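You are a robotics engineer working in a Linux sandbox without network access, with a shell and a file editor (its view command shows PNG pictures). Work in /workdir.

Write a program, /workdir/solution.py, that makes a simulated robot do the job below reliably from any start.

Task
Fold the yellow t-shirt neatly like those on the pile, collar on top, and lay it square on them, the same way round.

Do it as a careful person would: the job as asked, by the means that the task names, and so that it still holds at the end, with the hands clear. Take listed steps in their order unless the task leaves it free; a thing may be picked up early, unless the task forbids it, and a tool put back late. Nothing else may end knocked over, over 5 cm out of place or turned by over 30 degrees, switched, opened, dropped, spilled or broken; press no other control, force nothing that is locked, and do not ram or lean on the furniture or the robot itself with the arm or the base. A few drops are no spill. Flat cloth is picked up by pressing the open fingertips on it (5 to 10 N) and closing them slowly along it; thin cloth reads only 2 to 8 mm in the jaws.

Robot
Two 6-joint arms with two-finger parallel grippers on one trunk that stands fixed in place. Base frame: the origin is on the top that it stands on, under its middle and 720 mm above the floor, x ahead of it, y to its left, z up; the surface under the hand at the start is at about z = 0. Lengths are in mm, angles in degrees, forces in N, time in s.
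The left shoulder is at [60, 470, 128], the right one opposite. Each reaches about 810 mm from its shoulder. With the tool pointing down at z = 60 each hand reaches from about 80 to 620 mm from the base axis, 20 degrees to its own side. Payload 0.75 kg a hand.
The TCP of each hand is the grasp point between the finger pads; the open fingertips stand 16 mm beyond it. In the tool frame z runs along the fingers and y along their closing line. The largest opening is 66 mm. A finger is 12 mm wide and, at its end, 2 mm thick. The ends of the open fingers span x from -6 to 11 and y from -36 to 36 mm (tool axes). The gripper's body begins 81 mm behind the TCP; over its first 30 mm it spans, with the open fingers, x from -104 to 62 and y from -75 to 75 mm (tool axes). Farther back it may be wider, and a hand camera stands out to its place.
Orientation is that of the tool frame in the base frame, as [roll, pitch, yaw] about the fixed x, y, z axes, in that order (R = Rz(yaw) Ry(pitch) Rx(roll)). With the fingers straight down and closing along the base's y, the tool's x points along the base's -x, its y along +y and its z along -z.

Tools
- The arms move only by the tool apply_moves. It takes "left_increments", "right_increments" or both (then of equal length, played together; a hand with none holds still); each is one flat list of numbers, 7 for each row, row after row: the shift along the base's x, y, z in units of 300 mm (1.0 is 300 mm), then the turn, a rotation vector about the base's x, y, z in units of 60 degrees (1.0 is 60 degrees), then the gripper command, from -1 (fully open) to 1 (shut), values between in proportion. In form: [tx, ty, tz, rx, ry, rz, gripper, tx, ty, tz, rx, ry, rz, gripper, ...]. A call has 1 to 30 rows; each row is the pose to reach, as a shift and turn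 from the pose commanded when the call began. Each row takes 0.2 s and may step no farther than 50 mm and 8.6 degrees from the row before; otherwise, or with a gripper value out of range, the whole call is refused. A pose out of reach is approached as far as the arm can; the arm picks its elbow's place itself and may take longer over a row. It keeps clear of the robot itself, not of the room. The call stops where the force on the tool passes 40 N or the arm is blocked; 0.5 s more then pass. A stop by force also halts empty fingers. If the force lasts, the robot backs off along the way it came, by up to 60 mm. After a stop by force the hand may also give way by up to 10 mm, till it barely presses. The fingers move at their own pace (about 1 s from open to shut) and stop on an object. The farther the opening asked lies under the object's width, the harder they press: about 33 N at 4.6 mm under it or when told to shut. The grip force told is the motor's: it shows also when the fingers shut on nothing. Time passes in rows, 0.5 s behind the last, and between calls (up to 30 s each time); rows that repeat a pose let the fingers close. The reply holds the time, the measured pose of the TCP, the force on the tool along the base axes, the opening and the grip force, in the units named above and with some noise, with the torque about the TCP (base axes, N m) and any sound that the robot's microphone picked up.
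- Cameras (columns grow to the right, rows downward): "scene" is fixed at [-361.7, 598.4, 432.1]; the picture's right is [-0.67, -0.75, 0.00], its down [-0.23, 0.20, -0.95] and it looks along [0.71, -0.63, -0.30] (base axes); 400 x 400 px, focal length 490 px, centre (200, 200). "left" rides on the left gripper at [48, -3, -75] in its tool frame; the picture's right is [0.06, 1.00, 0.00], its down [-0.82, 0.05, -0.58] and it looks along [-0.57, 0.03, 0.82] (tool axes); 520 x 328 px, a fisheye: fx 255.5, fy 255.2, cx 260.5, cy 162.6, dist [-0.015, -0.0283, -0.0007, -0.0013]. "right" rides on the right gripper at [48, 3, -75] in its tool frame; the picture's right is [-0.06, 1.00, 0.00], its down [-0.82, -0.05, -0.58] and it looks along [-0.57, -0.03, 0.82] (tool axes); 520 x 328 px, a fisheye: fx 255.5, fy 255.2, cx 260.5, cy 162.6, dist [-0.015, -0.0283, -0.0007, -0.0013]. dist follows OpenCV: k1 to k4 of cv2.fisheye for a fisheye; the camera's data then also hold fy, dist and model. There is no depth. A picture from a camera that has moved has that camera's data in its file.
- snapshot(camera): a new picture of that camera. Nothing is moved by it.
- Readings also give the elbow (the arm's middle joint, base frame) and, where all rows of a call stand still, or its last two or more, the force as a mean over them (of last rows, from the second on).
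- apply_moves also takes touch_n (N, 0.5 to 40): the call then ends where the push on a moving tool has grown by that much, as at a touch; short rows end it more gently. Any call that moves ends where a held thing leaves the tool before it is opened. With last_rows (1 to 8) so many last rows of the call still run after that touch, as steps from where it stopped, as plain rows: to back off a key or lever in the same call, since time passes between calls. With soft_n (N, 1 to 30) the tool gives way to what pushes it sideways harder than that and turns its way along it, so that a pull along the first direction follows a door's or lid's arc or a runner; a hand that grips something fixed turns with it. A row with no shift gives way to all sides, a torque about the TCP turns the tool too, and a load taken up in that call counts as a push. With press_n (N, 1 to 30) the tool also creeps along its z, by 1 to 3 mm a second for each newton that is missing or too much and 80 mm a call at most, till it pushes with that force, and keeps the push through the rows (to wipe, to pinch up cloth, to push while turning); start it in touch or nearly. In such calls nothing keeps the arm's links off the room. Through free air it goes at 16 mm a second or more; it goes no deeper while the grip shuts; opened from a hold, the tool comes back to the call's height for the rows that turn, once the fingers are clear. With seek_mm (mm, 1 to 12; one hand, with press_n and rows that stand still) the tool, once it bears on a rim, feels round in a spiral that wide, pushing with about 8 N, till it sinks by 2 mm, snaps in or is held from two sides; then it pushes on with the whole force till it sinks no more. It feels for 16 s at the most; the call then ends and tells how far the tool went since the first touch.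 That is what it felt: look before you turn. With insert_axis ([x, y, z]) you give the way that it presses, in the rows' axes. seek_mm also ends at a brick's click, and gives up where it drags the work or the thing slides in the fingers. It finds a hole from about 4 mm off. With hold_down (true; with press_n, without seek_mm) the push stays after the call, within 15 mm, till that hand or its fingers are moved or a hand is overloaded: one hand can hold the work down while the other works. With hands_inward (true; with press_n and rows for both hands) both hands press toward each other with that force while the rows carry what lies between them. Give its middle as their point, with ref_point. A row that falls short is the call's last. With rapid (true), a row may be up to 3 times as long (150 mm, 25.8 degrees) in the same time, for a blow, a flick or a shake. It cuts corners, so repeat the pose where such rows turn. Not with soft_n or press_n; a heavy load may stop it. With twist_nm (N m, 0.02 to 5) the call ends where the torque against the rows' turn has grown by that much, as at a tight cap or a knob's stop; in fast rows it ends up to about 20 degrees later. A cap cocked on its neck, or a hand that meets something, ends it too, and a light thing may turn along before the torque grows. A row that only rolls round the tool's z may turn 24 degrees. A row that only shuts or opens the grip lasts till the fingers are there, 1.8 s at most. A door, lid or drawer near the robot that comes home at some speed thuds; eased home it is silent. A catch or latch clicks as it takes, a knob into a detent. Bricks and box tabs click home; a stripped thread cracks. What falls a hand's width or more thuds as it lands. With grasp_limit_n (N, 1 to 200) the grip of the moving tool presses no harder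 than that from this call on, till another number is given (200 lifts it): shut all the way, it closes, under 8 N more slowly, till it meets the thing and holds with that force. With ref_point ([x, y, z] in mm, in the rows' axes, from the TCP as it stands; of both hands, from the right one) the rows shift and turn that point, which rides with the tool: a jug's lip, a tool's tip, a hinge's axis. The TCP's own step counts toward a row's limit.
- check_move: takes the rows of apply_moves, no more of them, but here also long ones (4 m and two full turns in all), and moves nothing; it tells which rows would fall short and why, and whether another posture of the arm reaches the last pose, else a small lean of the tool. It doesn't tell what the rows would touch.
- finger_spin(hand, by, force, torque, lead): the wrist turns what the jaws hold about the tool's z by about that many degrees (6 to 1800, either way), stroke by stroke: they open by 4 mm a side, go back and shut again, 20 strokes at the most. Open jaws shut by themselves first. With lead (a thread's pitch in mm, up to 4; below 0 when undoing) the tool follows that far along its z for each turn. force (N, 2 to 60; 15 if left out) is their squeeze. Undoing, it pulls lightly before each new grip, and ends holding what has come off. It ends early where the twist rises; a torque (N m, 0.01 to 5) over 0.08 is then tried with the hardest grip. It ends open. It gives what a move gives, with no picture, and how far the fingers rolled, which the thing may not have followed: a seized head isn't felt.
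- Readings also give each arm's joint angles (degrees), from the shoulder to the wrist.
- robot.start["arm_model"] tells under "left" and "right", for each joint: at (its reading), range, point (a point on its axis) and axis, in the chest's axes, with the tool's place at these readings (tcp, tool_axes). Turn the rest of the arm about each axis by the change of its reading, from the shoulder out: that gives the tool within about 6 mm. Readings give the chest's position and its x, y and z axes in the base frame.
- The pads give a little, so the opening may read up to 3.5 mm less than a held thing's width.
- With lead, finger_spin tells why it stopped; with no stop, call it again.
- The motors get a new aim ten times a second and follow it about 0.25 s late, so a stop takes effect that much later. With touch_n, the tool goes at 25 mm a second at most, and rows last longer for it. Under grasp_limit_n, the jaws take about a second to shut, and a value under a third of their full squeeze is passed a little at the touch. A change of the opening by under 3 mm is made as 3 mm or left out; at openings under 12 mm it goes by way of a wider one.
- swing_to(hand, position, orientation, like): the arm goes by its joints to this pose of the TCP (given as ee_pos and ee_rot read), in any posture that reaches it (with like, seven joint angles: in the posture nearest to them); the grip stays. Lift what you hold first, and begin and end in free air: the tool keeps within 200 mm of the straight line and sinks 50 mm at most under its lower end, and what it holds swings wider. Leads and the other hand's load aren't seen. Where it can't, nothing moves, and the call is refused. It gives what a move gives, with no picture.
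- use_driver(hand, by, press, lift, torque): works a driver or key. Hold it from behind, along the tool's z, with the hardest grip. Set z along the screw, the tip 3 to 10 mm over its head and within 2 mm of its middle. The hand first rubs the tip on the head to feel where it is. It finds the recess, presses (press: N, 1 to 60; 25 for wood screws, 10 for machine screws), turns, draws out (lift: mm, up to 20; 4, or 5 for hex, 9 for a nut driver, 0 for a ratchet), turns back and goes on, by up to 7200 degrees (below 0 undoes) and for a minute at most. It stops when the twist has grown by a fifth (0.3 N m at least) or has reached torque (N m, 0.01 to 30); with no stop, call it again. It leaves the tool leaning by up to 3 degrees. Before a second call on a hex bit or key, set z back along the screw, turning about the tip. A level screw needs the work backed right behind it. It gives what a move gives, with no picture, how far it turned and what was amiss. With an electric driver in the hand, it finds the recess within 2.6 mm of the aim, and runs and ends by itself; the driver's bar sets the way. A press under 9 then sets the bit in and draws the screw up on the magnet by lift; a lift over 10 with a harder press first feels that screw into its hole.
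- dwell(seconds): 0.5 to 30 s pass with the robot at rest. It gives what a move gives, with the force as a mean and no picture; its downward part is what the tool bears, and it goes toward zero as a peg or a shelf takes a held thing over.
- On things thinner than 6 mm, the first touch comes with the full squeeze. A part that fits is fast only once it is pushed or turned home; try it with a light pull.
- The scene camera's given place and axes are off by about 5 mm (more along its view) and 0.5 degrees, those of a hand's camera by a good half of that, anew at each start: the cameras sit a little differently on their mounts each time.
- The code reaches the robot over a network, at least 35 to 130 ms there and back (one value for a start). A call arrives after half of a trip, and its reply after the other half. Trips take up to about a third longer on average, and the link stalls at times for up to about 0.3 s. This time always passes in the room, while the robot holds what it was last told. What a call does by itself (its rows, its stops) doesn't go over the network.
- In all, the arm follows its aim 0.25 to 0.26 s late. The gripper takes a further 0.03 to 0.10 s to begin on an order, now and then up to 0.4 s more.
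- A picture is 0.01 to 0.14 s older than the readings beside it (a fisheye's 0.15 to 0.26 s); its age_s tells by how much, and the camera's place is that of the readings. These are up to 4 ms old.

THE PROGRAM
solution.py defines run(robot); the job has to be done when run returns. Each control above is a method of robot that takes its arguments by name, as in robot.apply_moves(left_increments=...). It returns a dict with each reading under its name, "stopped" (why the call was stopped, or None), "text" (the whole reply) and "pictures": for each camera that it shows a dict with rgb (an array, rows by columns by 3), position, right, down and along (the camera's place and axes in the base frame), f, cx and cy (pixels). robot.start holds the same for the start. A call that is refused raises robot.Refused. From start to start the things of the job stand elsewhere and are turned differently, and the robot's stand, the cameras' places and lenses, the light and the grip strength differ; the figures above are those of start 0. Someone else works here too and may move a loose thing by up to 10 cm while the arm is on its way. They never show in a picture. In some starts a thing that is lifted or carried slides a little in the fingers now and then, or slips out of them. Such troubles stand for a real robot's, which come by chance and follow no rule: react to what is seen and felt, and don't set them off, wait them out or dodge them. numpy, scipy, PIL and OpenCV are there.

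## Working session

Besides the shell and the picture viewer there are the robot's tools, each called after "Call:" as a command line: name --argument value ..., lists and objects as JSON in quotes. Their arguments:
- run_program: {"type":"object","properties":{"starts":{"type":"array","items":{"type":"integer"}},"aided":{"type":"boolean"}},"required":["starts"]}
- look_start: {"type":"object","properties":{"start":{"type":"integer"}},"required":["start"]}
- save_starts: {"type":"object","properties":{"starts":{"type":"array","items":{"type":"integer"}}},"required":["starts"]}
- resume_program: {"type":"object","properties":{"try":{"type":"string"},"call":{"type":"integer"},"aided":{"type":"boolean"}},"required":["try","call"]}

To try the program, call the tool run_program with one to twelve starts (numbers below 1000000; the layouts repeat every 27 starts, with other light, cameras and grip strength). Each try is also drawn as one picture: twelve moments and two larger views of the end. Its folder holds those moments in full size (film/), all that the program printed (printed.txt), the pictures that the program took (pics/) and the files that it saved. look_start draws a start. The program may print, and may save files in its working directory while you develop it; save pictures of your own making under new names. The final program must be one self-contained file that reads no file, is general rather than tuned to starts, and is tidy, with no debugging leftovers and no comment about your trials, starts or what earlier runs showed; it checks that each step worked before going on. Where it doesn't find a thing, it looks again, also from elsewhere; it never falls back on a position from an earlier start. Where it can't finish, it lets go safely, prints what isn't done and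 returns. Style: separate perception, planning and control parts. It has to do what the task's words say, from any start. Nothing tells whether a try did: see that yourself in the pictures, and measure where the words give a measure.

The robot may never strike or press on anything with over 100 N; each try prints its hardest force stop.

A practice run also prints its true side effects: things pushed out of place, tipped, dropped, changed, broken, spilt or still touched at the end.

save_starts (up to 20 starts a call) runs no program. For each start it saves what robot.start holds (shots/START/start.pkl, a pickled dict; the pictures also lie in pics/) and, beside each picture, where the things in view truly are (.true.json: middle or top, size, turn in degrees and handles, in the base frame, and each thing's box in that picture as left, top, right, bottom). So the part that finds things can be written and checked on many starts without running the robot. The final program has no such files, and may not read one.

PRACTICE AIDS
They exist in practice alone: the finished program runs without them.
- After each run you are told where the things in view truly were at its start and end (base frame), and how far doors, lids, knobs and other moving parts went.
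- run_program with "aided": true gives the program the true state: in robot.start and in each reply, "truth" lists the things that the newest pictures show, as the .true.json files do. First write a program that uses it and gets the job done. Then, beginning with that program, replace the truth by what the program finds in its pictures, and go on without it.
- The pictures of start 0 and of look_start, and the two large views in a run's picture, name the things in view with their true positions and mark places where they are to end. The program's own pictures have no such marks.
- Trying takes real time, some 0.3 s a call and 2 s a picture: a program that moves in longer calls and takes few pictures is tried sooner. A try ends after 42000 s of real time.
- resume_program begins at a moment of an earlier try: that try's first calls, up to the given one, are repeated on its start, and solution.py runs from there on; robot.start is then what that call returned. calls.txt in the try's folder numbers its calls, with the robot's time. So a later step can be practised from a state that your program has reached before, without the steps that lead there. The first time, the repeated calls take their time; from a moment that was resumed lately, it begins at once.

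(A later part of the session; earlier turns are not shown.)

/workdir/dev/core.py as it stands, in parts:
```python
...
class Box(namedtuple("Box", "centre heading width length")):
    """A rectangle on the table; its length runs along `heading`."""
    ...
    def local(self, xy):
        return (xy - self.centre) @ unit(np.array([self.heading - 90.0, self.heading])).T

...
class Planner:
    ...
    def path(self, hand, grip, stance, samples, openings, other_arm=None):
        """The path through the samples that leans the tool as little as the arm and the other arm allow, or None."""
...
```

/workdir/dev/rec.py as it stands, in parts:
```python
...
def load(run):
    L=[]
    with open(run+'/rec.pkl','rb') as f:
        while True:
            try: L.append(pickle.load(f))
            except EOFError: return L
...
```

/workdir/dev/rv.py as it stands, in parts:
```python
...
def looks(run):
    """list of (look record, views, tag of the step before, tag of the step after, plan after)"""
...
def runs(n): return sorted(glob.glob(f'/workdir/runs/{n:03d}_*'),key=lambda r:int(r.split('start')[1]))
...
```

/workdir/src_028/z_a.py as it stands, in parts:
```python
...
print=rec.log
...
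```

```bash
cd /workdir; cat src/z_a.py; cat dev/rec.py; cat dev/lg.sh; cat dev/rv.py; cat /tmp/c1.py; cat /tmp/c4.py; cat /tmp/c3.py
```

```text
import sys,os; sys.path.insert(0,'/workdir/dev')
import rec,time,traceback,pickle
print=rec.log
PB=[np.roll([1,1,0,1,1,1,0,0,0,1,0],i) for i in range(11)]+[np.zeros(11,int)]
DESIGN=dict(zip([1,2,4,8,10,11,13,14,15,16,21,22],PB))
MOVES=16
class Dev(Job):
    moves=0; rounds=0; force=True
    def setup(self,layout=None):
        if layout is None:
            L=pickle.load(open('/workdir/dev/layouts.pkl','rb')); p=self.room.pile; layout=min(L,key=lambda i:length(L[i][0][0]-p.centre)+abs(L[i][0][1]-p.heading))
        r=DESIGN.get(layout,PB[0])^(self.rounds%2)
        self.HEM_COMB,self.OPENING,self.TAPER,self.COMB=(0.,25.)[r[0]],(52.,60.)[r[1]],(1.4,2.1)[r[2]],(8.,18.)[r[3]]; self.layout=layout
        print('VARIANT',layout,self.HEM_COMB,self.OPENING,self.TAPER,self.COMB)
    def survey(self):
        Job.survey(self); print('pile',np.r_[self.room.pile.centre,self.room.pile[1:]],self.room.pile_top,'placement',self.placement.frame[:2]); self.setup()
    def enter(self,stage):
        if stage==self.spread and self.stage==self.stack: self.rounds+=1; self.setup(self.layout)
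        Job.enter(self,stage)
    def look(self,*a):
        before=self.room.pile; o=Job.look(self,*a); p=self.room.pile
        print('  pile','unseen' if p is before else np.r_[p.centre-before.centre,p.heading-before.heading])
        rec.dump(dict(kind='look',n=self.hands.robot.n,height=o.height,nviews=len(o.views),play=[v.play for v in o.views],errors={h:a.errors for h,a in self.hands.arms.items()},points=o.points,truth=self.hands.robot.Y,pile=tuple(self.room.pile),top=self.room.pile_top,walls=self.room.walls,shape=self.shapes and (tuple(self.shapes[-1].frame),self.shapes[-1].folds)))
        return o
    def fold_side(self,outline,frame,fold,*a):
        s=self.shapes[0]; print(' fold',np.round(fold,1),[int(x) for x in a],'shape',frame.centre,round(frame.heading,1),np.ravel(s.folds),round(s.misfit(outline),1)); Job.fold_side(self,outline,frame,fold,*a)
    def fold_half(self,o,b):
        print(' strip',np.r_[b.centre,b[1:]]); Job.fold_half(self,o,b)
    def attempt(self,*a):
        if self.moves>=MOVES: raise StopIteration
        r=Job.attempt(self,*a); self.moves+=1; return r
_ff,_pf=Packet.fold_flaw,Packet.place_flaw
def ff(self,leeway=1.):
    b,m,g=self.box,self.model,self.gaps(); f=_ff(self,leeway)
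    print(' packet' if leeway>1 else 'ON PILE',np.r_[b.centre,b.heading] if leeway>1 else np.r_[m.local(b.centre),wrap(b.heading-m.heading)],f'{b.width:.0f}x{b.length:.0f} f{self.outline.area/b.width/b.length:.2f} g{np.median(g,0).max():.0f}/{g.max():.0f} s{100*self.seam:.1f}',f); return f
def pf(self):
    f=_pf(self); print('PLACE',f or 'OK'); job=JOB[0]
    if not f and job.force and job.rounds==0: job.hands.robot.snapshot(camera='scene'); return 'forced'
    return f
Packet.fold_flaw,Packet.place_flaw=ff,pf
def traced(name):
    f=getattr(Dev,name)
    def g(self,*a,**k):
        print('STEP',name,'call',self.hands.robot.n,'real',round(time.time()-self.hands.robot.t0)); self.hands.robot.tag=name; return f(self,*a,**k)
    setattr(Dev,name,g)
for name in('drag','lay_by_hem','lay_by_ends','fold_side','fold_half','lay_on_pile'): traced(name)
_carry=Hands.carry
def carry(self,plan,outline):
    rec.dump(dict(kind='plan',n=self.robot.n,tag=self.robot.tag,paths={h:tuple(p) for h,p in plan.paths.items()},rests=plan.rests,grips={h:tuple(c) for h,c in plan.grips.items()})); return _carry(self,plan,outline)
Hands.carry=carry
_shift=Outline.shift_in
def shift_in(self,*a):
    s=_shift(self,*a); print('  shift',s); return s
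Outline.shift_in=shift_in
JOB=[None]
def script(job,R):
    JOB[0]=job
    for _ in range(MOVES+8):
        try: job.step()
        except StopIteration: return print('CUT')
        if job.stage is None: return print('DONE')
def run(robot):
    R=rec.Rec(robot)
    try: script(Dev(R),R)
    except Exception: print(traceback.format_exc())
"""practice-only recorder: wraps the robot, logs calls, pictures and truth"""
import pickle,time,json,builtins,numpy as np
np.set_printoptions(precision=1,suppress=True,linewidth=200)
def log(*a):
    with open('log.txt','a') as f: builtins.print(*a,file=f)
def dump(x):
    with open('rec.pkl','ab') as f: pickle.dump(x,f)
def load(run):
    L=[]
    with open(run+'/rec.pkl','rb') as f:
        while True:
            try: L.append(pickle.load(f))
            except EOFError: return L
def layout(robot):
    p=np.array(robot.start['left_ee_pos']+robot.start['right_ee_pos'])
    P=[pickle.load(open(f'/workdir/shots/{i}/start.pkl','rb')) for i in range(27)]
    return int(np.argmin([np.abs(np.array(s['left_ee_pos']+s['right_ee_pos'])-p).sum() for s in P]))
class Rec:
    def __init__(s,robot):
        s.r=robot; s.start=robot.start; s.Refused=robot.Refused; s.n=0; s.t0=time.time(); s.Y=None; s.tag=''; s.shut=False
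    def note(s,name,a,r):
        s.n+=1
        for t in r.get('truth') or []:
            if t['name'][0]=='y': s.Y=t
        dump(dict(kind='call',n=s.n,name=name,args=a,tag=s.tag,reply={k:v for k,v in r.items() if k!='pictures' or name=='snapshot'}))
    def __getattr__(s,name):
        def f(**a):
            t=time.time(); r=getattr(s.r,name)(**a); s.note(name,a,r)
            if name=='apply_moves':
                H=[h for h in('left','right') if h+'_increments' in a]
                g=[a[h+'_increments'][-1] for h in H]
                if max(g)>-.99 or r['stopped'] or 'reach' in r['text']:
                    log(f"  [{s.n}] t={r['time_s']} real {time.time()-t:.0f}",*[f"{h[0]} {np.array(r[h+'_ee_pos'])} F{np.array(r[h+'_wrist_force'])} w{r[h+'_grip_width']}" for h in H],r['stopped'] or '',*[f'{k}:{v}' for k,v in r.items() if 'reach' in k or 'sound' in k])
                shut=max(g)>.99
                if shut or s.shut:
                    s.snapshot(camera='scene')
                    if s.tag not in('drag','lay_by_ends'):
                        for h in H: s.snapshot(camera=h)
                s.shut=shut
            return r
        return f
#!/bin/bash
# concise log: lg.sh RUN
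for d in $(ls -d /workdir/runs/$1_start* | sort -t t -k3 -n); do echo -n "== ${d##*start}: "; grep -v "^  \[\|^  pile\|^  shift\|^ fold\|^pile" $d/log.txt | cut -c1-110 | awk '/^STEP/{printf "%s(%s) ", $2,$4; next} {gsub(/ +/," "); printf "|%s| ", $0}'; echo; done
"""viewer for recorded runs"""
import sys,glob; sys.path.insert(0,'/workdir/dev')
from core import *
import rec
from cam import tile,save
from t1 import jr
def looks(run):
    """list of (look record, views, tag of the step before, tag of the step after, plan after)"""
    L=rec.load(run); out=[]; snaps=[]; read=None; tag='start'
    for e in L:
        if e['kind']=='call':
            if e['name']=='snapshot':
                c=e['args']['camera']
                if c!='scene': snaps.append((c,e['reply']['pictures'][c],read))
            else: read=e['reply']
        elif e['kind']=='look':
            out.append(dict(e,snaps=snaps[-e['nviews']:],before=tag,plans=[]))
        elif e['kind']=='plan':
            tag=e['tag']
            if out: out[-1]['plans'].append(e)
    return out
def views(k):
    if 'V' not in k:
        arms={h:Arm(h) for h in HANDS}
        for h in HANDS: arms[h].errors=k['errors'][h]
        k['V']=[View(arms[c],p,jr(c,r)) for c,p,r in k['snaps']]
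        for v,p in zip(k['V'],k['play']): v.play=p
    return k['V']
class Top:
    def __init__(s,V,h=3,x=(80,680),y=(-250,430),res=2.,power=2):
        s.x,s.y,s.res=x,y,res
        X,Y=np.meshgrid(np.arange(x[1],x[0],-res),np.arange(y[1],y[0],-res),indexing='ij'); P=at_height(np.stack([X,Y],-1),h); acc=0;tot=0
        for v in V:
            rgb,o=v.sample(P,v.picture['rgb'],v.open); w=(v.weight(P)**power*(o>.99))[...,None]; acc=acc+rgb*w; tot=tot+w
        s.im=np.ascontiguousarray((acc/(tot+1e-30)).astype(np.uint8))
    def px(s,p): return (int(round((s.y[1]-p[1])/s.res)),int(round((s.x[1]-p[0])/s.res)))
    def truth(s,T):
        for p,t in zip(T['own_corners']+[T['neck']],'0123n'):
            cv2.circle(s.im,s.px(p),2,(255,0,255)); cv2.putText(s.im,t,s.px(np.array(p[:2])-[0,6]),0,.4,(0,0,255))
    def text(s,t): cv2.putText(s.im,t,(3,12),0,.4,(255,255,255))
    def plan(s,e):
        for h,(tips,tools) in e['paths'].items():
            a=tips[0,:2]; y=tools[0][:2,1]; cv2.line(s.im,s.px(a-23*y),s.px(a+23*y),(255,0,0) if h=='left' else (0,0,255),1)
    def poly(s,P,col=(255,255,255),closed=True): cv2.polylines(s.im,[np.array([s.px(p) for p in P])],closed,col)
def scenes(run,lo=0,hi=999):
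    return [(e['n'],e['tag'],e['reply']['pictures']['scene']['rgb']) for e in rec.load(run) if e['kind']=='call' and e['name']=='snapshot' and e['args']['camera']=='scene' and lo<=e['n']<=hi]
def runs(n): return sorted(glob.glob(f'/workdir/runs/{n:03d}_*'),key=lambda r:int(r.split('start')[1]))
def sheet(n,sel,cols,name='a',starts=None,**kw):
    ims=[]
    for r in runs(n):
        if starts and int(r.split('start')[1]) not in starts: continue
        for i,k in enumerate(looks(r)):
            if sel(i,k):
                t=Top(views(k),k['height'],**kw)
                if k['truth']: t.truth(k['truth'])
                t.text(f"{r.split('start')[1]}#{i} {k['before']}")
                for e in k['plans']: t.plan(e)
                ims.append(t.im)
    save(tile(ims,cols),name); return len(ims)
def hovers(run):
    """(plan, hand, view, truth, look) of the close looks"""
    L=rec.load(run); out=[]; plan=None; left=[]; K=iter(looks(run))
    for e in L:
        if e['kind']=='look': k=next(K)
        elif e['kind']=='plan': plan=e; left=list(e['paths'])
        elif e['kind']=='call':
            if e['name']!='snapshot':
                read=e['reply']
                if any(v[-1]>.99 for n,v in e['args'].items() if 'increments' in n): left=[]
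            elif e['args']['camera'] in left:
                h=e['args']['camera']; a=Arm(h); a.errors=k['errors'][h]; left.remove(h)
                out.append((plan,h,View(a,e['reply']['pictures'][h],jr(h,read)),k['truth'],k))
    return out
def story(n,starts,first,cols,name='a',**kw):
    """one row a try: the looks from the step `first` on, leaving out those after which nothing moved"""
    ims=[]
    for r in runs(n):
        s=int(r.split('start')[1])
        if s not in starts: continue
        K=looks(r); i0=[i for i,k in enumerate(K) if k['before']==first][-1]; row=[]
        for i in range(i0,len(K)):
            k=K[i]
            if i+1<len(K) and k['truth'] and np.abs(np.subtract(k['truth']['own_corners'],K[i+1]['truth']['own_corners'])).max()<3: continue
            t=Top(views(k),k['height'],**kw)
            if k['truth']: t.truth(k['truth'])
            t.text(f"{s}#{i} {k['before']}")
            for e in k['plans']: t.plan(e)
            row.append(t.im)
        ims+=(row+[row[0]*0]*cols)[:cols]
    save(tile(ims,cols),name)
def zoom(n,items,cols,name='a',half=160,res=.9,power=3):
    """items: (start, tag): the first look after the last step with that tag, centred on the shirt"""
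    ims=[]
    for s,tag in items:
        K=[k for k in looks(f'/workdir/runs/{n:03d}_start{s}') if k['before']==tag]
        if not K: continue
        k=K[-1]; c=k['points'].mean(0)
        t=Top(views(k),k['height'],x=(c[0]-half,c[0]+half),y=(c[1]-half,c[1]+half),res=res,power=power)
        t.im=t.im[:int(2*half/res),:int(2*half/res)].copy()
        if k['truth']: t.truth(k['truth'])
        t.text(f'{s} {tag}'); ims.append(t.im)
    save(tile(ims,cols),name)
import sys,pickle; sys.path.insert(0,'/workdir/dev')
from core import *
from cam import tile,save
np.set_printoptions(precision=0,suppress=True,linewidth=200)
S=pickle.load(open('/tmp/states.pkl','rb'))
class O(Outline):
    def __init__(s,pts):
        m=np.zeros((420,512),np.uint8); cv2.fillPoly(m,[(to_cells(pts)[:,::-1]*16).astype(np.int32)],1,shift=4)
        s.mask=m>0; s.field=CELL*signed_distance(s.mask); s.points=pts; s.centre=GRID[s.mask].mean(0); s.area=s.mask.sum()*CELL**2
def T(s,key='truth'): return np.array(s[key]['own_corners']+[s[key]['neck']])[:,:2]
def what(s,p,r=32,key='truth'):
    d=length(T(s,key)-p); return ''.join('0123n'[i] for i in np.argsort(d) if d[i]<(r if i<4 else 75)) or '-'
px=lambda p:(int(round((470-p[1])/2)),int(round((680-p[0])/2)))
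def pic(s,marks=(),txt='',f=.72):
    im=s['im'].copy()
    for p,t in zip(T(s),'0123n'): cv2.circle(im,px(p),2,(255,0,255)); cv2.putText(im,t,px(p-[0,6]),0,.5,(0,0,255))
    for p,c in marks: cv2.circle(im,px(p),9,c,2)
    im=cv2.resize(im,None,fx=f,fy=f,interpolation=cv2.INTER_AREA); cv2.putText(im,s['name']+' '+txt,(2,11),0,.4,(255,255,255)); return im
if __name__=='__main__':
    for s in S:
        if s['tag']=='drag' and int(s['name'][:2])>=19:
            o=O(s['points']); a=what(s,s['held'][0],40); p=far_pair(o,s['held'])
            if a[0] in '23':
                C=[c for c in o.corners() if length(c.point-s['held'][0])>370]
                print(s['name'].ljust(9),a.ljust(3),'->',p and what(s,p[1].point).ljust(3),' '.join(f"[{what(s,c.point)} a{c.angle:.0f} d{length(c.point-s['held'][0]):.0f} x{c.point[0]:.0f}]" for c in sorted(C,key=lambda c:-c.point[0])))
import sys; sys.path.insert(0,'/tmp')
from c1 import *
def hems(o,held):
    C=o.corners(); out=[]
    for h in held:
        a=min(C,key=lambda c:length(c.point-h))
        for c in C:
            d=length(c.point-a.point)
            if 235<d<345 and length(c.point-np.array(held)).min()>150:
                g=o.distance(np.linspace(a.point,c.point,17)[2:-2]); out.append((a,c,d,g.max(),g.min()))
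    return out
if __name__=='__main__':
  ims=[]
  for s in S:
    if s['tag']=='lay_by_ends' and int(s['name'][:2])>=int(sys.argv[1]):
        o=O(s['points']); m,sh=find_hem(o); hl=[what(s,h,40) for h in s['held']]
        fh=sh and [what(s,sh.corner(HEM,HEM_INWARD,k).point,45) for k in(-1,1)]
        if m<7 and abs(wrap(sh.frame.heading))<30 and sorted(fh)==['0','1']: continue
        p=far_pair(o,s['held']); H=[h for h in hems(o,s['held']) if h[3]<22 and h[4]>-25]
        print(s['name'].ljust(9),'/'.join(hl).ljust(6),f'fh{min(m,99):.0f}',fh if m<10 else '','fp',p and [what(s,c.point) for c in p],*[f"[{what(s,a.point)}{what(s,c.point,40)} d{d:.0f} {g:.0f}/{n:.0f} a{a.angle:.0f}/{c.angle:.0f}]" for a,c,d,g,n in H])
        ims.append(pic(s,[(c.point,(255,255,255)) for c in p or []]+[(h[1].point,(255,0,0)) for h in H],f'{m:.0f}',.52))
  save(tile(ims[:81],9),'a')
import sys; sys.path.insert(0,'/workdir/dev')
from feas import *
def hem_plan(job,corners,axis,gap=280.):
    frame=job.placement.frame
    grips={h:Grip(c+14*unit(axis+s*45.),axis+s*45.,axis+s*45.,SWEEP,axis) for h,(c,s) in zip(HANDS,corners)}
    ends={h:frame.place([SIDE[h]*gap/2,HEM[1]+25.]) for h in HANDS}; t=time.time()
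    for drag in(70.,45.,20.,-10.):
        try: return show(job.hands.planner.carry(grips,laying(job.room,grips,ends,frame.heading+180.,HEM_HANG-10.,drag,flipped=1.)))+f' drag {drag} {time.time()-t:.0f}s'
        except Unreachable: pass
    n={h:len(job.hands.planner.stances(h,g,0.)) for h,g in grips.items()}
    return f' UNREACHABLE {n} {time.time()-t:.0f}s'
if __name__=='__main__':
  for i in(10,14,2):
    job=make(i); f=job.placement.frame
    far,near=(f.place(HEM),1),(f.place(HEM*[-1,1]),-1)
    print(i,'same   ',hem_plan(job,[far,near],f.heading)); print(i,'crossed',hem_plan(job,[near,far],f.heading))
    print(i,'radial ',hem_plan(job,[(np.array([330.,-90]),-1),(np.array([600.,-115]),1)],88.))
```

```bash
cd /workdir; cat /tmp/c0.py /tmp/c2.py /tmp/p1.py /tmp/r1.py /tmp/t1x.py /tmp/k0.py /tmp/k6.py; cat dev/feas.py dev/feas3.py; sh dev/lg.sh 028 | cut -c1-220 | head -60
```

```text
import sys,pickle; sys.path.insert(0,'/workdir/dev')
from rv import *
from multiprocessing import Pool
def one(r):
    out=[]
    try: K=looks(r)
    except Exception as e: return out
    last=None
    for i,k in enumerate(K):
        if last is not None and k.get('truth') and 'points' in k and k['before'] in('drag','lay_by_ends','lay_by_hem'):
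            try:
                t=Top(views(k),k['height'],x=(60,680),y=(-230,470),res=2.)
                out.append(dict(name=f"{int(r.split('/')[-1][:3])}/{r.split('start')[1]}#{i}",tag=last['tag'],held=[p[0][-1,:2] for p in last['paths'].values()],points=k['points'],truth=k['truth'],prev=K[i-1]['truth'],grips=[g[0] for g in last.get('grips',{}).values()],im=t.im,pile=k.get('pile'),top=k.get('top'),walls=k.get('walls'),errors=k['errors'],next=[(e['tag'],[p[0][0,:2] for p in e['paths'].values()]) for e in k['plans']]))
            except Exception as e: pass
        last=k['plans'][-1] if k['plans'] else None
    return out
if __name__=='__main__':
    R=[r for n in map(int,sys.argv[1:]) for r in runs(n)]
    with Pool(2) as P: S=sum(P.map(one,R,1),[])
    pickle.dump(S,open('/tmp/states.pkl','wb'))
    from collections import Counter
    print(Counter((s['name'].split('/')[0],s['tag']) for s in S))
import sys; sys.path.insert(0,'/tmp')
from c1 import *
N={s['name']:s for s in S}; R=[]
for s in S:
    if s['tag']=='drag' and int(s['name'][:2])>=18 and s['next'] and s['next'][-1][0]=='lay_by_ends' and what(s,s['held'][0],40)[0] in '23':
        a,b=s['name'].split('#'); n=N.get(f'{a}#{int(b)+1}')
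        if not n: continue
        o=O(s['points']); g=s['next'][-1][1][1]; c=min(o.corners(),key=lambda c:length(c.point-g)); t=T(n)
        ok=abs(t[0,0]-t[1,0])<70 and abs(t[0,1]-t[1,1])>250 and t[:2,0].max()<400
        R.append((c.angle,s['name'],ok,what(s,c.point),length(c.point-s['held'][0]),s,c,n))
R.sort(key=lambda r:r[0])
print(' '.join(f"{r[0]:.0f}{r[3]}{'' if r[2] else '!!('+r[1]+')'}" for r in R))
ims=[]
for r in R:
    if not r[2] or r[0]>122: ims+=[pic(r[5],[(r[6].point,(255,255,255))],f'{r[0]:.0f} {r[2]}',.58),pic(r[7],f=.58)]
save(tile(ims,8),'a')
import sys,pickle; sys.path.insert(0,'/workdir/dev')
from rv import *
def upright(V,B,h,half=150,res=1.15,power=4):
    X,Y=np.meshgrid(np.arange(-half,half,res),np.arange(half,-half,-res)); P=at_height(B.place(np.stack([X,Y],-1)),h); acc=tot=0
    for v in V:
        rgb,o=v.sample(P,v.picture['rgb'],v.open); w=(v.weight(P)**power*(o>.99))[...,None]; acc=acc+rgb*w; tot=tot+w
    return np.ascontiguousarray((acc/(tot+1e-30)).astype(np.uint8)),lambda l:(int((l[0]+half)/res),int((half-l[1])/res))
if __name__=='__main__':
  ims=[]
  for n in map(int,sys.argv[1:]):
    for r in runs(n):
        K=looks(r); s=r.split('start')[1]
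        for i,k in enumerate(K):
            if k['before']=='fold_half' and K[i-1]['before']!='fold_half':
                B=Box.around(k['points'],k['shape'][0][1]+180); im,px=upright(views(k),B,18.); cv2.putText(im,f"{s}#{i} {B.width:.0f}x{B.length:.0f} z{k['truth']['top_z']:.0f}",(2,12),0,.42,(255,255,255))
                for e in k['plans']:
                    if e['tag']=='lay_on_pile':
                        for h,(tips,tools) in e['paths'].items():
                            g=e['grips'][h]; a=g[0]; y=tools[0][:2,1]; cv2.line(im,px(B.local(a-g[6]/2*y)),px(B.local(a+g[6]/2*y)),(255,0,0) if h=='left' else (0,0,255),1)
                ims.append(im)
                if i+1<len(K) and K[i+1]['before']=='lay_on_pile':
                    k=K[i+1]; p=Box(*k['pile']); im,px=upright(views(k),p,k['top']+16.); cv2.rectangle(im,px([-94,-114]),px([94,114]),(255,255,255)); cv2.putText(im,f"P z{k['truth']['top_z']:.0f}",(2,12),0,.42,(255,255,255)); ims.append(im)
                else: ims.append(im*0)
  save(tile(ims,6),'a')
import sys,pickle; sys.path.insert(0,'/workdir/dev')
from rv import *
def rows(n,items,cols,name='a',res=3.):
    ims=[]
    for s,lo in items:
        K=looks(f'/workdir/runs/{n:03d}_start{s}'); row=[]
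        for i in range(lo,min(len(K),lo+cols)):
            k=K[i]; t=Top(views(k),k['height'],x=(60,680),y=(-230,470),res=res)
            if k['truth']: t.truth(k['truth'])
            t.text(f"{s}#{i} {k['before']} {k['truth']['lies_open']}")
            for e in k['plans']: t.plan(e)
            row.append(t.im)
        ims+=(row+[row[0]*0]*cols)[:cols]
    save(tile(ims,cols),name)
if __name__=='__main__': rows(int(sys.argv[1]),eval(sys.argv[2]),int(sys.argv[3]))
import sys; sys.path.insert(0,'/workdir/dev')
from rv import *
ims=[]
for s,lo,hi in eval(sys.argv[2]):
    row=[]
    for e in rec.load(f'/workdir/runs/{int(sys.argv[1]):03d}_start{s}'):
        if e['kind']=='call' and e['name']=='snapshot' and lo<=e['n']<=hi and e['args']['camera']=='scene':
            im=cv2.resize(np.ascontiguousarray(e['reply']['pictures']['scene']['rgb'][110:330,100:400]),None,fx=1.35,fy=1.35); cv2.putText(im,f"{s} @{e['n']}",(3,12),0,.45,(255,255,255)); row.append(im)
    ims+=(row+[row[0]*0]*4)[:4]
save(tile(ims,4),'a')
import sys,pickle; sys.path.insert(0,'/workdir/dev')
from rv import *
out=[]
for n in map(int,sys.argv[1:]):
  for r in runs(n):
    try: K=looks(r)
    except Exception as e: continue
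    for i,k in enumerate(K):
        if k['before'] in('fold_half','lay_on_pile') and k['truth'] and (i==0 or K[i-1]['before']!=k['before']):
            c=k['points'].mean(0); p=Box(*k['pile']); on=p.distance(c)<-20
            B=Box.around(k['points'],p.heading if on else -62.)
            if max(B.width,B.length)<275:
                k=dict(k,name=f"{n}/{r.split('start')[1]}{'P' if on else ''}",on=on,plans=[]); out.append(k)
pickle.dump(out,open('/tmp/packets.pkl','wb')); print(len(out),[k['name'] for k in out])
import sys,pickle,time; sys.path.insert(0,'/workdir/dev')
from rv import *
K=pickle.load(open('/tmp/packets.pkl','rb'))
for k in K:
    V=views(k); p=Box(*k['pile']); o=Outline(V,k['top']+14. if k['on'] else 14.); t=time.time(); P=Packet(o,p); b=P.box; g=P.gaps(); f=follow_pile(V[:6],p,k['top'])
    if o.area/b.width/b.length>.83: print(k['name'].ljust(7),f'{b.width:.0f}x{b.length:.0f} h{b.heading:4.0f} s{100*P.seam:.1f}',P.fold_flaw(1. if k['on'] else 1.3),k['on'] and P.place_flaw(),f and np.r_[f.centre-p.centre,f.heading-p.heading],round(time.time()-t,1))
import sys,pickle,time; sys.path.insert(0,'/workdir/dev')
from core import *
LAY=pickle.load(open('/workdir/dev/layouts.pkl','rb'))
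class O(Outline):
    def __init__(s,mask): s.mask=mask; s.field=CELL*signed_distance(mask); s.points=resample(border(mask),4.); s.centre=GRID[mask].mean(0)
def show(plan):
    d=''
    for h,p in plan.paths.items():
        ln=np.degrees(np.arccos(np.clip(-p.tools[:,2,2],-1,1))); sk=wrap(2*(heading(p.tools[0][:,1])-plan.grips[h].closing))/2
        d+=f' {h[0]} sk{sk:3.0f} lean {ln[0]:2.0f}/{ln[plan.rests[1]]:2.0f}/{ln[plan.rests[-2]]:2.0f}'
    return d
def make(i):
    class R: start=pickle.load(open('/workdir/shots/0/start.pkl','rb'))
    job=Job(R); p,job.room.pile_top,job.room.walls,err,_=LAY[i]; job.room.pile=Box(*p)
    for h in HANDS: job.hands.arms[h].errors=err[h]
    job.placement=choose_placement(job.room,180.); job.out=[]
    def carry(plan,o): job.out.append(show(plan)); job.plan=plan
    job.hands.carry=carry; return job
def tryit(job,f,*a):
    t=time.time()
    try: f(*a)
    except Unreachable: job.out.append(' UNREACHABLE'.ljust(45))
    job.out[-1]+=f' {time.time()-t:2.0f}s'
FOLDS=[(1.,88.),(179.,88.)]
def chain(i,half=None,stack=None,shift=(0,-5)):
    job=make(i); f=job.placement.frame
    if half: job.HALF=half
    if stack: job.STACK=stack
    o=O(Shape(f.place(shift),f.heading,FOLDS).distance(GRID,SHIRT)<0); tryit(job,job.fold_half,o,o.long_box(f.heading))
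    drawn=job.HALF[3]-SAG; g=Shape(f.place(np.add(shift,[0,drawn-8])),f.heading,FOLDS+[(90.,-6.)])
    o=O(g.distance(GRID,SHIRT)<0); tryit(job,job.lay_on_pile,o,Box.around(o.points,f.heading-180))
    return f'{i:2d}'+' |'.join(job.out)
if __name__=='__main__':
    from multiprocessing import Pool
    L=eval(sys.argv[1]); a=eval(sys.argv[2]) if len(sys.argv)>2 else ()
    with Pool(2) as P:
        for s in P.starmap(chain,[(i,*a) for i in L]): print(s)
import sys,pickle,time; sys.path.insert(0,'/workdir/dev')
from feas import *
def chain(i,opening=60.):
    job=make(i); f=job.placement.frame; shift=(0,-5); job.OPENING=opening
    o=O(Shape(f.place(shift),f.heading,FOLDS).distance(GRID,SHIRT)<0); tryit(job,job.fold_half,o,o.long_box(f.heading))
    g=Shape(f.place(np.add(shift,[0,110])),f.heading,FOLDS+[(90.,-6.)])
    o=O(g.distance(GRID,SHIRT)<0); tryit(job,job.lay_on_pile,o,Box.around(o.points,f.heading-180))
    return f'{i:2d}'+' |'.join(job.out)+f' op {job.plan.grips["left"].opening:.0f}/{job.plan.opening:.0f}'
if __name__=='__main__':
    from multiprocessing import Pool
    with Pool(2) as P:
        for s in P.map(chain,eval(sys.argv[1])): print(s)
== 28: |VARIANT 1 25.0 60.0 1.4 18.0| drag(54) lay_by_ends(87) lay_by_hem(122) fold_side(155) fold_side(185) fold_half(216) | strip [375.7 65.3 114.8 185.3 440.3]| | packet [369.6 55.3 291.5] 209x230 f0.90 g6/17 s4.0 Non
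== 29: |VARIANT 2 0.0 60.0 2.1 8.0| drag(54) lay_by_ends(75) lay_by_hem(98) lay_by_hem(133) drag(167) lay_by_ends(201) lay_by_ends(223) lay_by_hem(246) fold_side(280) fold_side(310) fold_half(341) | strip [384.2 45.6 115
== 31: |VARIANT 4 25.0 52.0 2.1 18.0| drag(54) lay_by_ends(87) lay_by_hem(109) fold_side(143) fold_side(173) fold_half(204) | strip [386.7 62.9 110.7 198.6 436.4]| | packet [384.5 54.9 285.6] 207x223 f0.89 g3/12 s2.5 Non
== 35: |VARIANT 8 0.0 60.0 1.4 18.0| drag(54) lay_by_ends(87) lay_by_hem(109) fold_side(144) fold_side(174) fold_half(205) | strip [377.1 81.2 115.7 190.8 434.8]| | packet [390.4 72. 287.7] 203x222 f0.86 g16/19 s4.0 some
== 37: |VARIANT 10 0.0 52.0 2.1 8.0| drag(42) lay_by_ends(76) lay_by_ends(98) lay_by_ends(133) lay_by_hem(155) drag(155) lay_by_ends(188) lay_by_ends(210) lay_by_ends(245) lay_by_hem(279) drag(313) lay_by_ends(334) lay_b
== 38: |VARIANT 11 0.0 52.0 1.4 18.0| drag(54) drag(87) lay_by_ends(120) lay_by_hem(142) drag(177) lay_by_ends(211) lay_by_hem(233) fold_side(267) fold_side(297) fold_half(328) | strip [378.6 70.7 120. 175.6 437.1]| | pa
== 40: |VARIANT 13 25.0 52.0 1.4 8.0| drag(54) lay_by_ends(87) lay_by_hem(109) fold_side(143) fold_side(173) fold_half(204) | strip [375.2 61. 116.4 185.2 436.9]| | packet [388.9 57. 292.4] 208x227 f0.92 g3/7 s4.8 None| 
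== 41: |VARIANT 14 25.0 60.0 1.4 8.0| drag(54) lay_by_ends(75) lay_by_hem(99) fold_side(133) fold_side(163) fold_half(194) | strip [274. -26.5 87. 182. 434.9]| | packet [270.7 -55.6 256.2] 200x225 f0.89 g4/10 s3.5 None| 
== 42: |VARIANT 15 25.0 60.0 2.1 8.0| drag(54) lay_by_ends(87) lay_by_hem(109) fold_side(143) fold_side(173) fold_half(204) | strip [377.7 65.4 124. 196.5 429.6]| | packet [387.7 54.1 302.2] 204x227 f0.90 g3/10 s4.1 None
== 43: |VARIANT 16 0.0 60.0 2.1 18.0| drag(42) lay_by_ends(75) lay_by_hem(97) fold_side(131) fold_side(161) fold_half(191) | strip [375.2 72.4 115.6 188.3 433.8]| | packet [378.8 59.6 290.3] 185x210 f0.92 g4/6 s4.1 None|
== 48: |VARIANT 21 25.0 52.0 2.1 18.0| drag(54) lay_by_ends(75) lay_by_hem(98) fold_side(133) fold_side(163) fold_half(194) | strip [374.2 40.5 106.7 185. 436.3]| | packet [377.8 28. 282.1] 203x228 f0.90 g3/12 s2.8 None|
== 49: |VARIANT 22 0.0 52.0 1.4 8.0| drag(54) lay_by_ends(75) lay_by_hem(100) fold_side(136) fold_side(166) fold_half(197) | strip [375.4 79. 115.4 188.9 428.3]| | packet [381.3 72.5 296.4] 190x227 f0.94 g1/6 s4.1 None| 
```

```bash
cd /workdir; time python3 /tmp/p1.py 28; ls pics | head -30
```

```text
a.png
b.png
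c.png
m.png
scenes.png
real	0m15.917s
user	0m14.085s
sys	0m1.789s
```

View /workdir/pics/a.png

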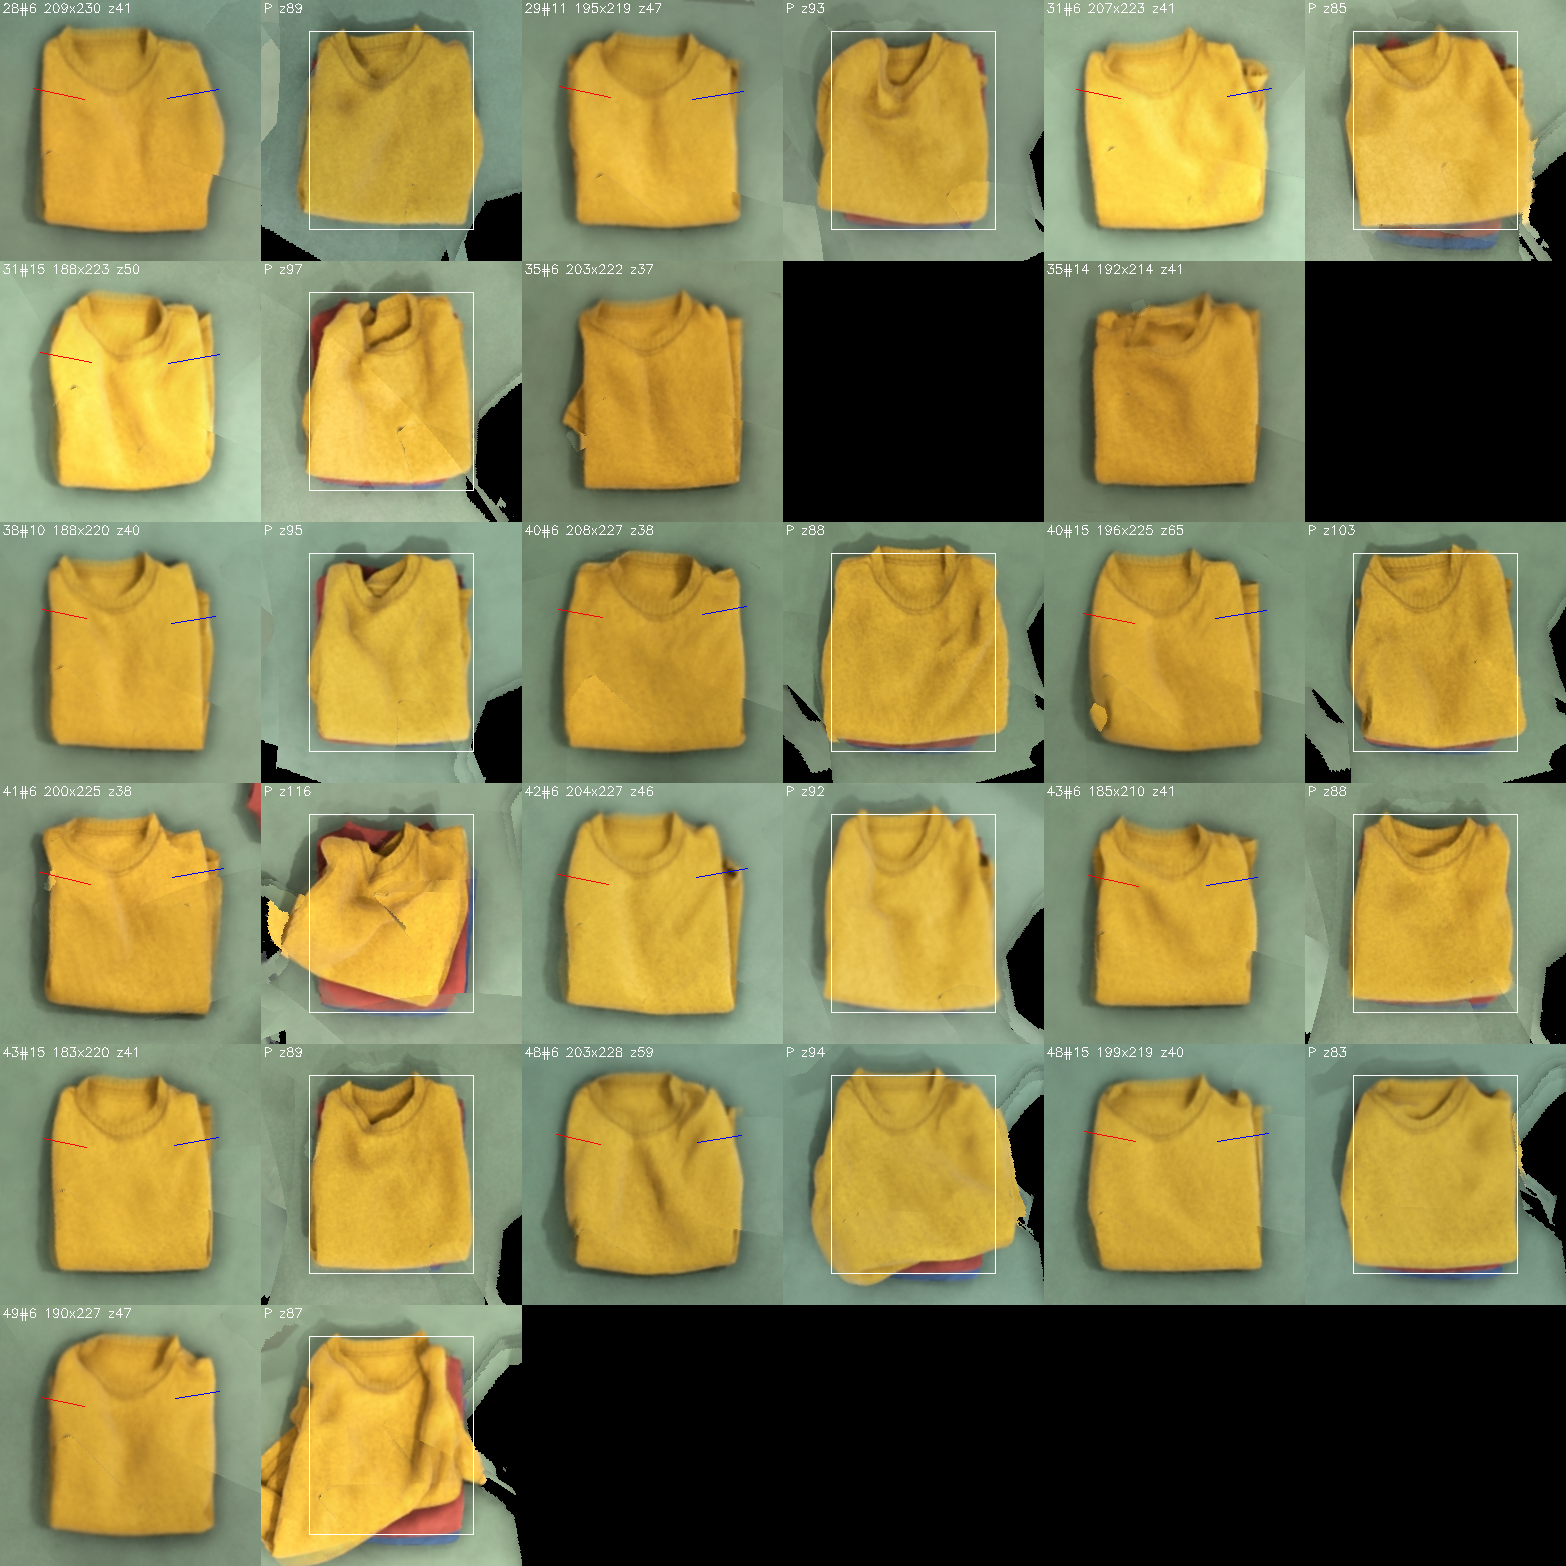

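```bash
cd /workdir; cat > /tmp/q1.py <<'E'
import sys,pickle; sys.path.insert(0,'/workdir/dev')
from rv import *
first=True
for r in runs(int(sys.argv[1])):
    K=looks(r); s=r.split('start')[1]
    for i,k in enumerate(K):
        if k['before']=='lay_on_pile' and K[i-1]['before']!='lay_on_pile':
            t=k['truth']
            if first: print(t); first=False
            p=Box(*k['pile'])
            print(s,i,t.get('size'),t['top_z'],p.local(np.array(t['neck'][:2])).round(),p.local(np.array(t['own_corners'])[:,:2]).round().tolist(),p.local(np.array(t['corners'])[:,:2]).round().tolist())
E
python3 /tmp/q1.py 28; cat shots/0/pics/*scene.true.json | python3 -c "import json,sys; [print(json.dumps(x)[:700]) for x in (lambda d: d if isinstance(d,list) else d.get('things',[d]))(json.load(sys.stdin))]"
```

```text
{'name': 'yellow t-shirt', 'centre': [112.0, -201.0, 58.0], 'corners': [[248.0, -223.0, 58.0], [170.0, -79.0, 49.0], [-8.0, -157.0, 58.0], [74.0, -325.0, 63.0]], 'top_z': 89.0, 'own_corners': [[145.0, -132.0, 45.0], [202.0, -211.0, 49.0], [119.0, -230.0, 51.0], [78.0, -199.0, 51.0]], 'lies_open': 0.28, 'neck': [210.0, -133.0, 43.0]}
28 7 None 89.0 [ -9. 116.] [[-43.0, 60.0], [54.0, 69.0], [28.0, -12.0], [-19.0, -32.0]] [[87.0, 103.0], [-76.0, 108.0], [-99.0, -85.0], [88.0, -99.0]]
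29 12 None 93.0 [-15.  96.] [[-74.0, 76.0], [47.0, 48.0], [39.0, 32.0], [-50.0, 1.0]] [[-87.0, 85.0], [-111.0, -85.0], [75.0, -100.0], [58.0, 97.0]]
31 7 None 85.0 [-35.  92.] [[-66.0, 74.0], [76.0, 63.0], [31.0, -9.0], [11.0, -39.0]] [[106.0, 65.0], [-94.0, 91.0], [-83.0, -113.0], [106.0, -95.0]]
31 16 None 97.0 [-12.  91.] [[-46.0, 40.0], [49.0, 71.0], [14.0, 14.0], [-54.0, -28.0]] [[63.0, 105.0], [-48.0, 95.0], [-94.0, -95.0], [87.0, -89.0]]
38 11 None 95.0 [-27.  91.] [[-40.0, 57.0], [31.0, 79.0], [74.0, 19.0], [-62.0, -33.0]] [[64.0, 106.0], [-75.0, 102.0], [-85.0, -97.0], [82.0, -97.0]]
40 7 None 88.0 [  5. 119.] [[-38.0, 67.0], [35.0, 58.0], [90.0, 13.0], [6.0, 12.0]] [[-81.0, 99.0], [-93.0, -102.0], [106.0, -93.0], [91.0, 103.0]]
40 16 None 103.0 [-18. 110.] [[-39.0, 53.0], [57.0, 73.0], [8.0, -21.0], [-15.0, -48.0]] [[-70.0, 112.0], [-82.0, -101.0], [104.0, -93.0], [72.0, 107.0]]
41 7 None 116.0 [-16.  66.] [[-31.0, 53.0], [58.0, 61.0], [18.0, 0.0], [-70.0, 10.0]] [[-71.0, 90.0], [-129.0, -34.0], [44.0, -107.0], [80.0, 97.0]]
42 7 None 92.0 [-24. 117.] [[-55.0, 67.0], [62.0, 58.0], [30.0, 21.0], [-58.0, -3.0]] [[-66.0, 120.0], [-107.0, -93.0], [93.0, -99.0], [62.0, 109.0]]
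43 7 None 88.0 [-3. 96.] [[-61.0, 46.0], [45.0, 77.0], [-6.0, 7.0], [56.0, 5.0]] [[72.0, 98.0], [-78.0, 96.0], [-94.0, -96.0], [82.0, -92.0]]
43 16 None 89.0 [-6. 95.] [[-41.0, 55.0], [41.0, 59.0], [-1.0, -7.0], [-2.0, -61.0]] [[75.0, 95.0], [-68.0, 93.0], [-85.0, -101.0], [89.0, -100.0]]
48 7 None 94.0 [-17. 115.] [[26.0, 3.0], [51.0, 53.0], [20.0, -13.0], [-49.0, -69.0]] [[-81.0, 104.0], [-96.0, -118.0], [105.0, -89.0], [69.0, 103.0]]
48 16 None 83.0 [-17. 108.] [[-48.0, 76.0], [62.0, 46.0], [8.0, 30.0], [1.0, -59.0]] [[-80.0, 96.0], [-94.0, -105.0], [92.0, -102.0], [80.0, 91.0]]
49 7 None 87.0 [-14. 107.] [[-180.0, -57.0], [-101.0, 51.0], [30.0, -32.0], [-73.0, -58.0]] [[38.0, 116.0], [-215.0, -75.0], [-138.0, -155.0], [118.0, -48.0]]
{"name": "yellow t-shirt", "centre": [143.0, 121.0, 22.0], "corners": [[244.0, 167.0, 11.0], [72.0, 229.0, 5.0], [36.0, 89.0, 15.0], [160.0, 27.0, 17.0]], "top_z": 65.0, "own_corners": [[96.0, 91.0, 3.0], [146.0, 127.0, 2.0], [184.0, 64.0, 1.0], [84.0, 229.0, 1.0]], "lies_open": 0.22, "neck": [184.0, 162.0, 2.0], "box": [151, 268, 280, 370]}
{"name": "folded t-shirt", "centre": [153.0, -220.0, 31.0], "size": [189.0, 229.0, 21.0], "yaw": -62.0, "tilt": 0, "foot_top_z": [21.0, 42.0], "box": [275, 224, 393, 273]}
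{"name": "folded t-shirt", "centre": [155.0, -232.0, 10.0], "size": [189.0, 229.0, 21.0], "yaw": -65.0, "tilt": 0, "foot_top_z": [-2.0, 22.0], "box": [277, 247, 395, 283]}
```

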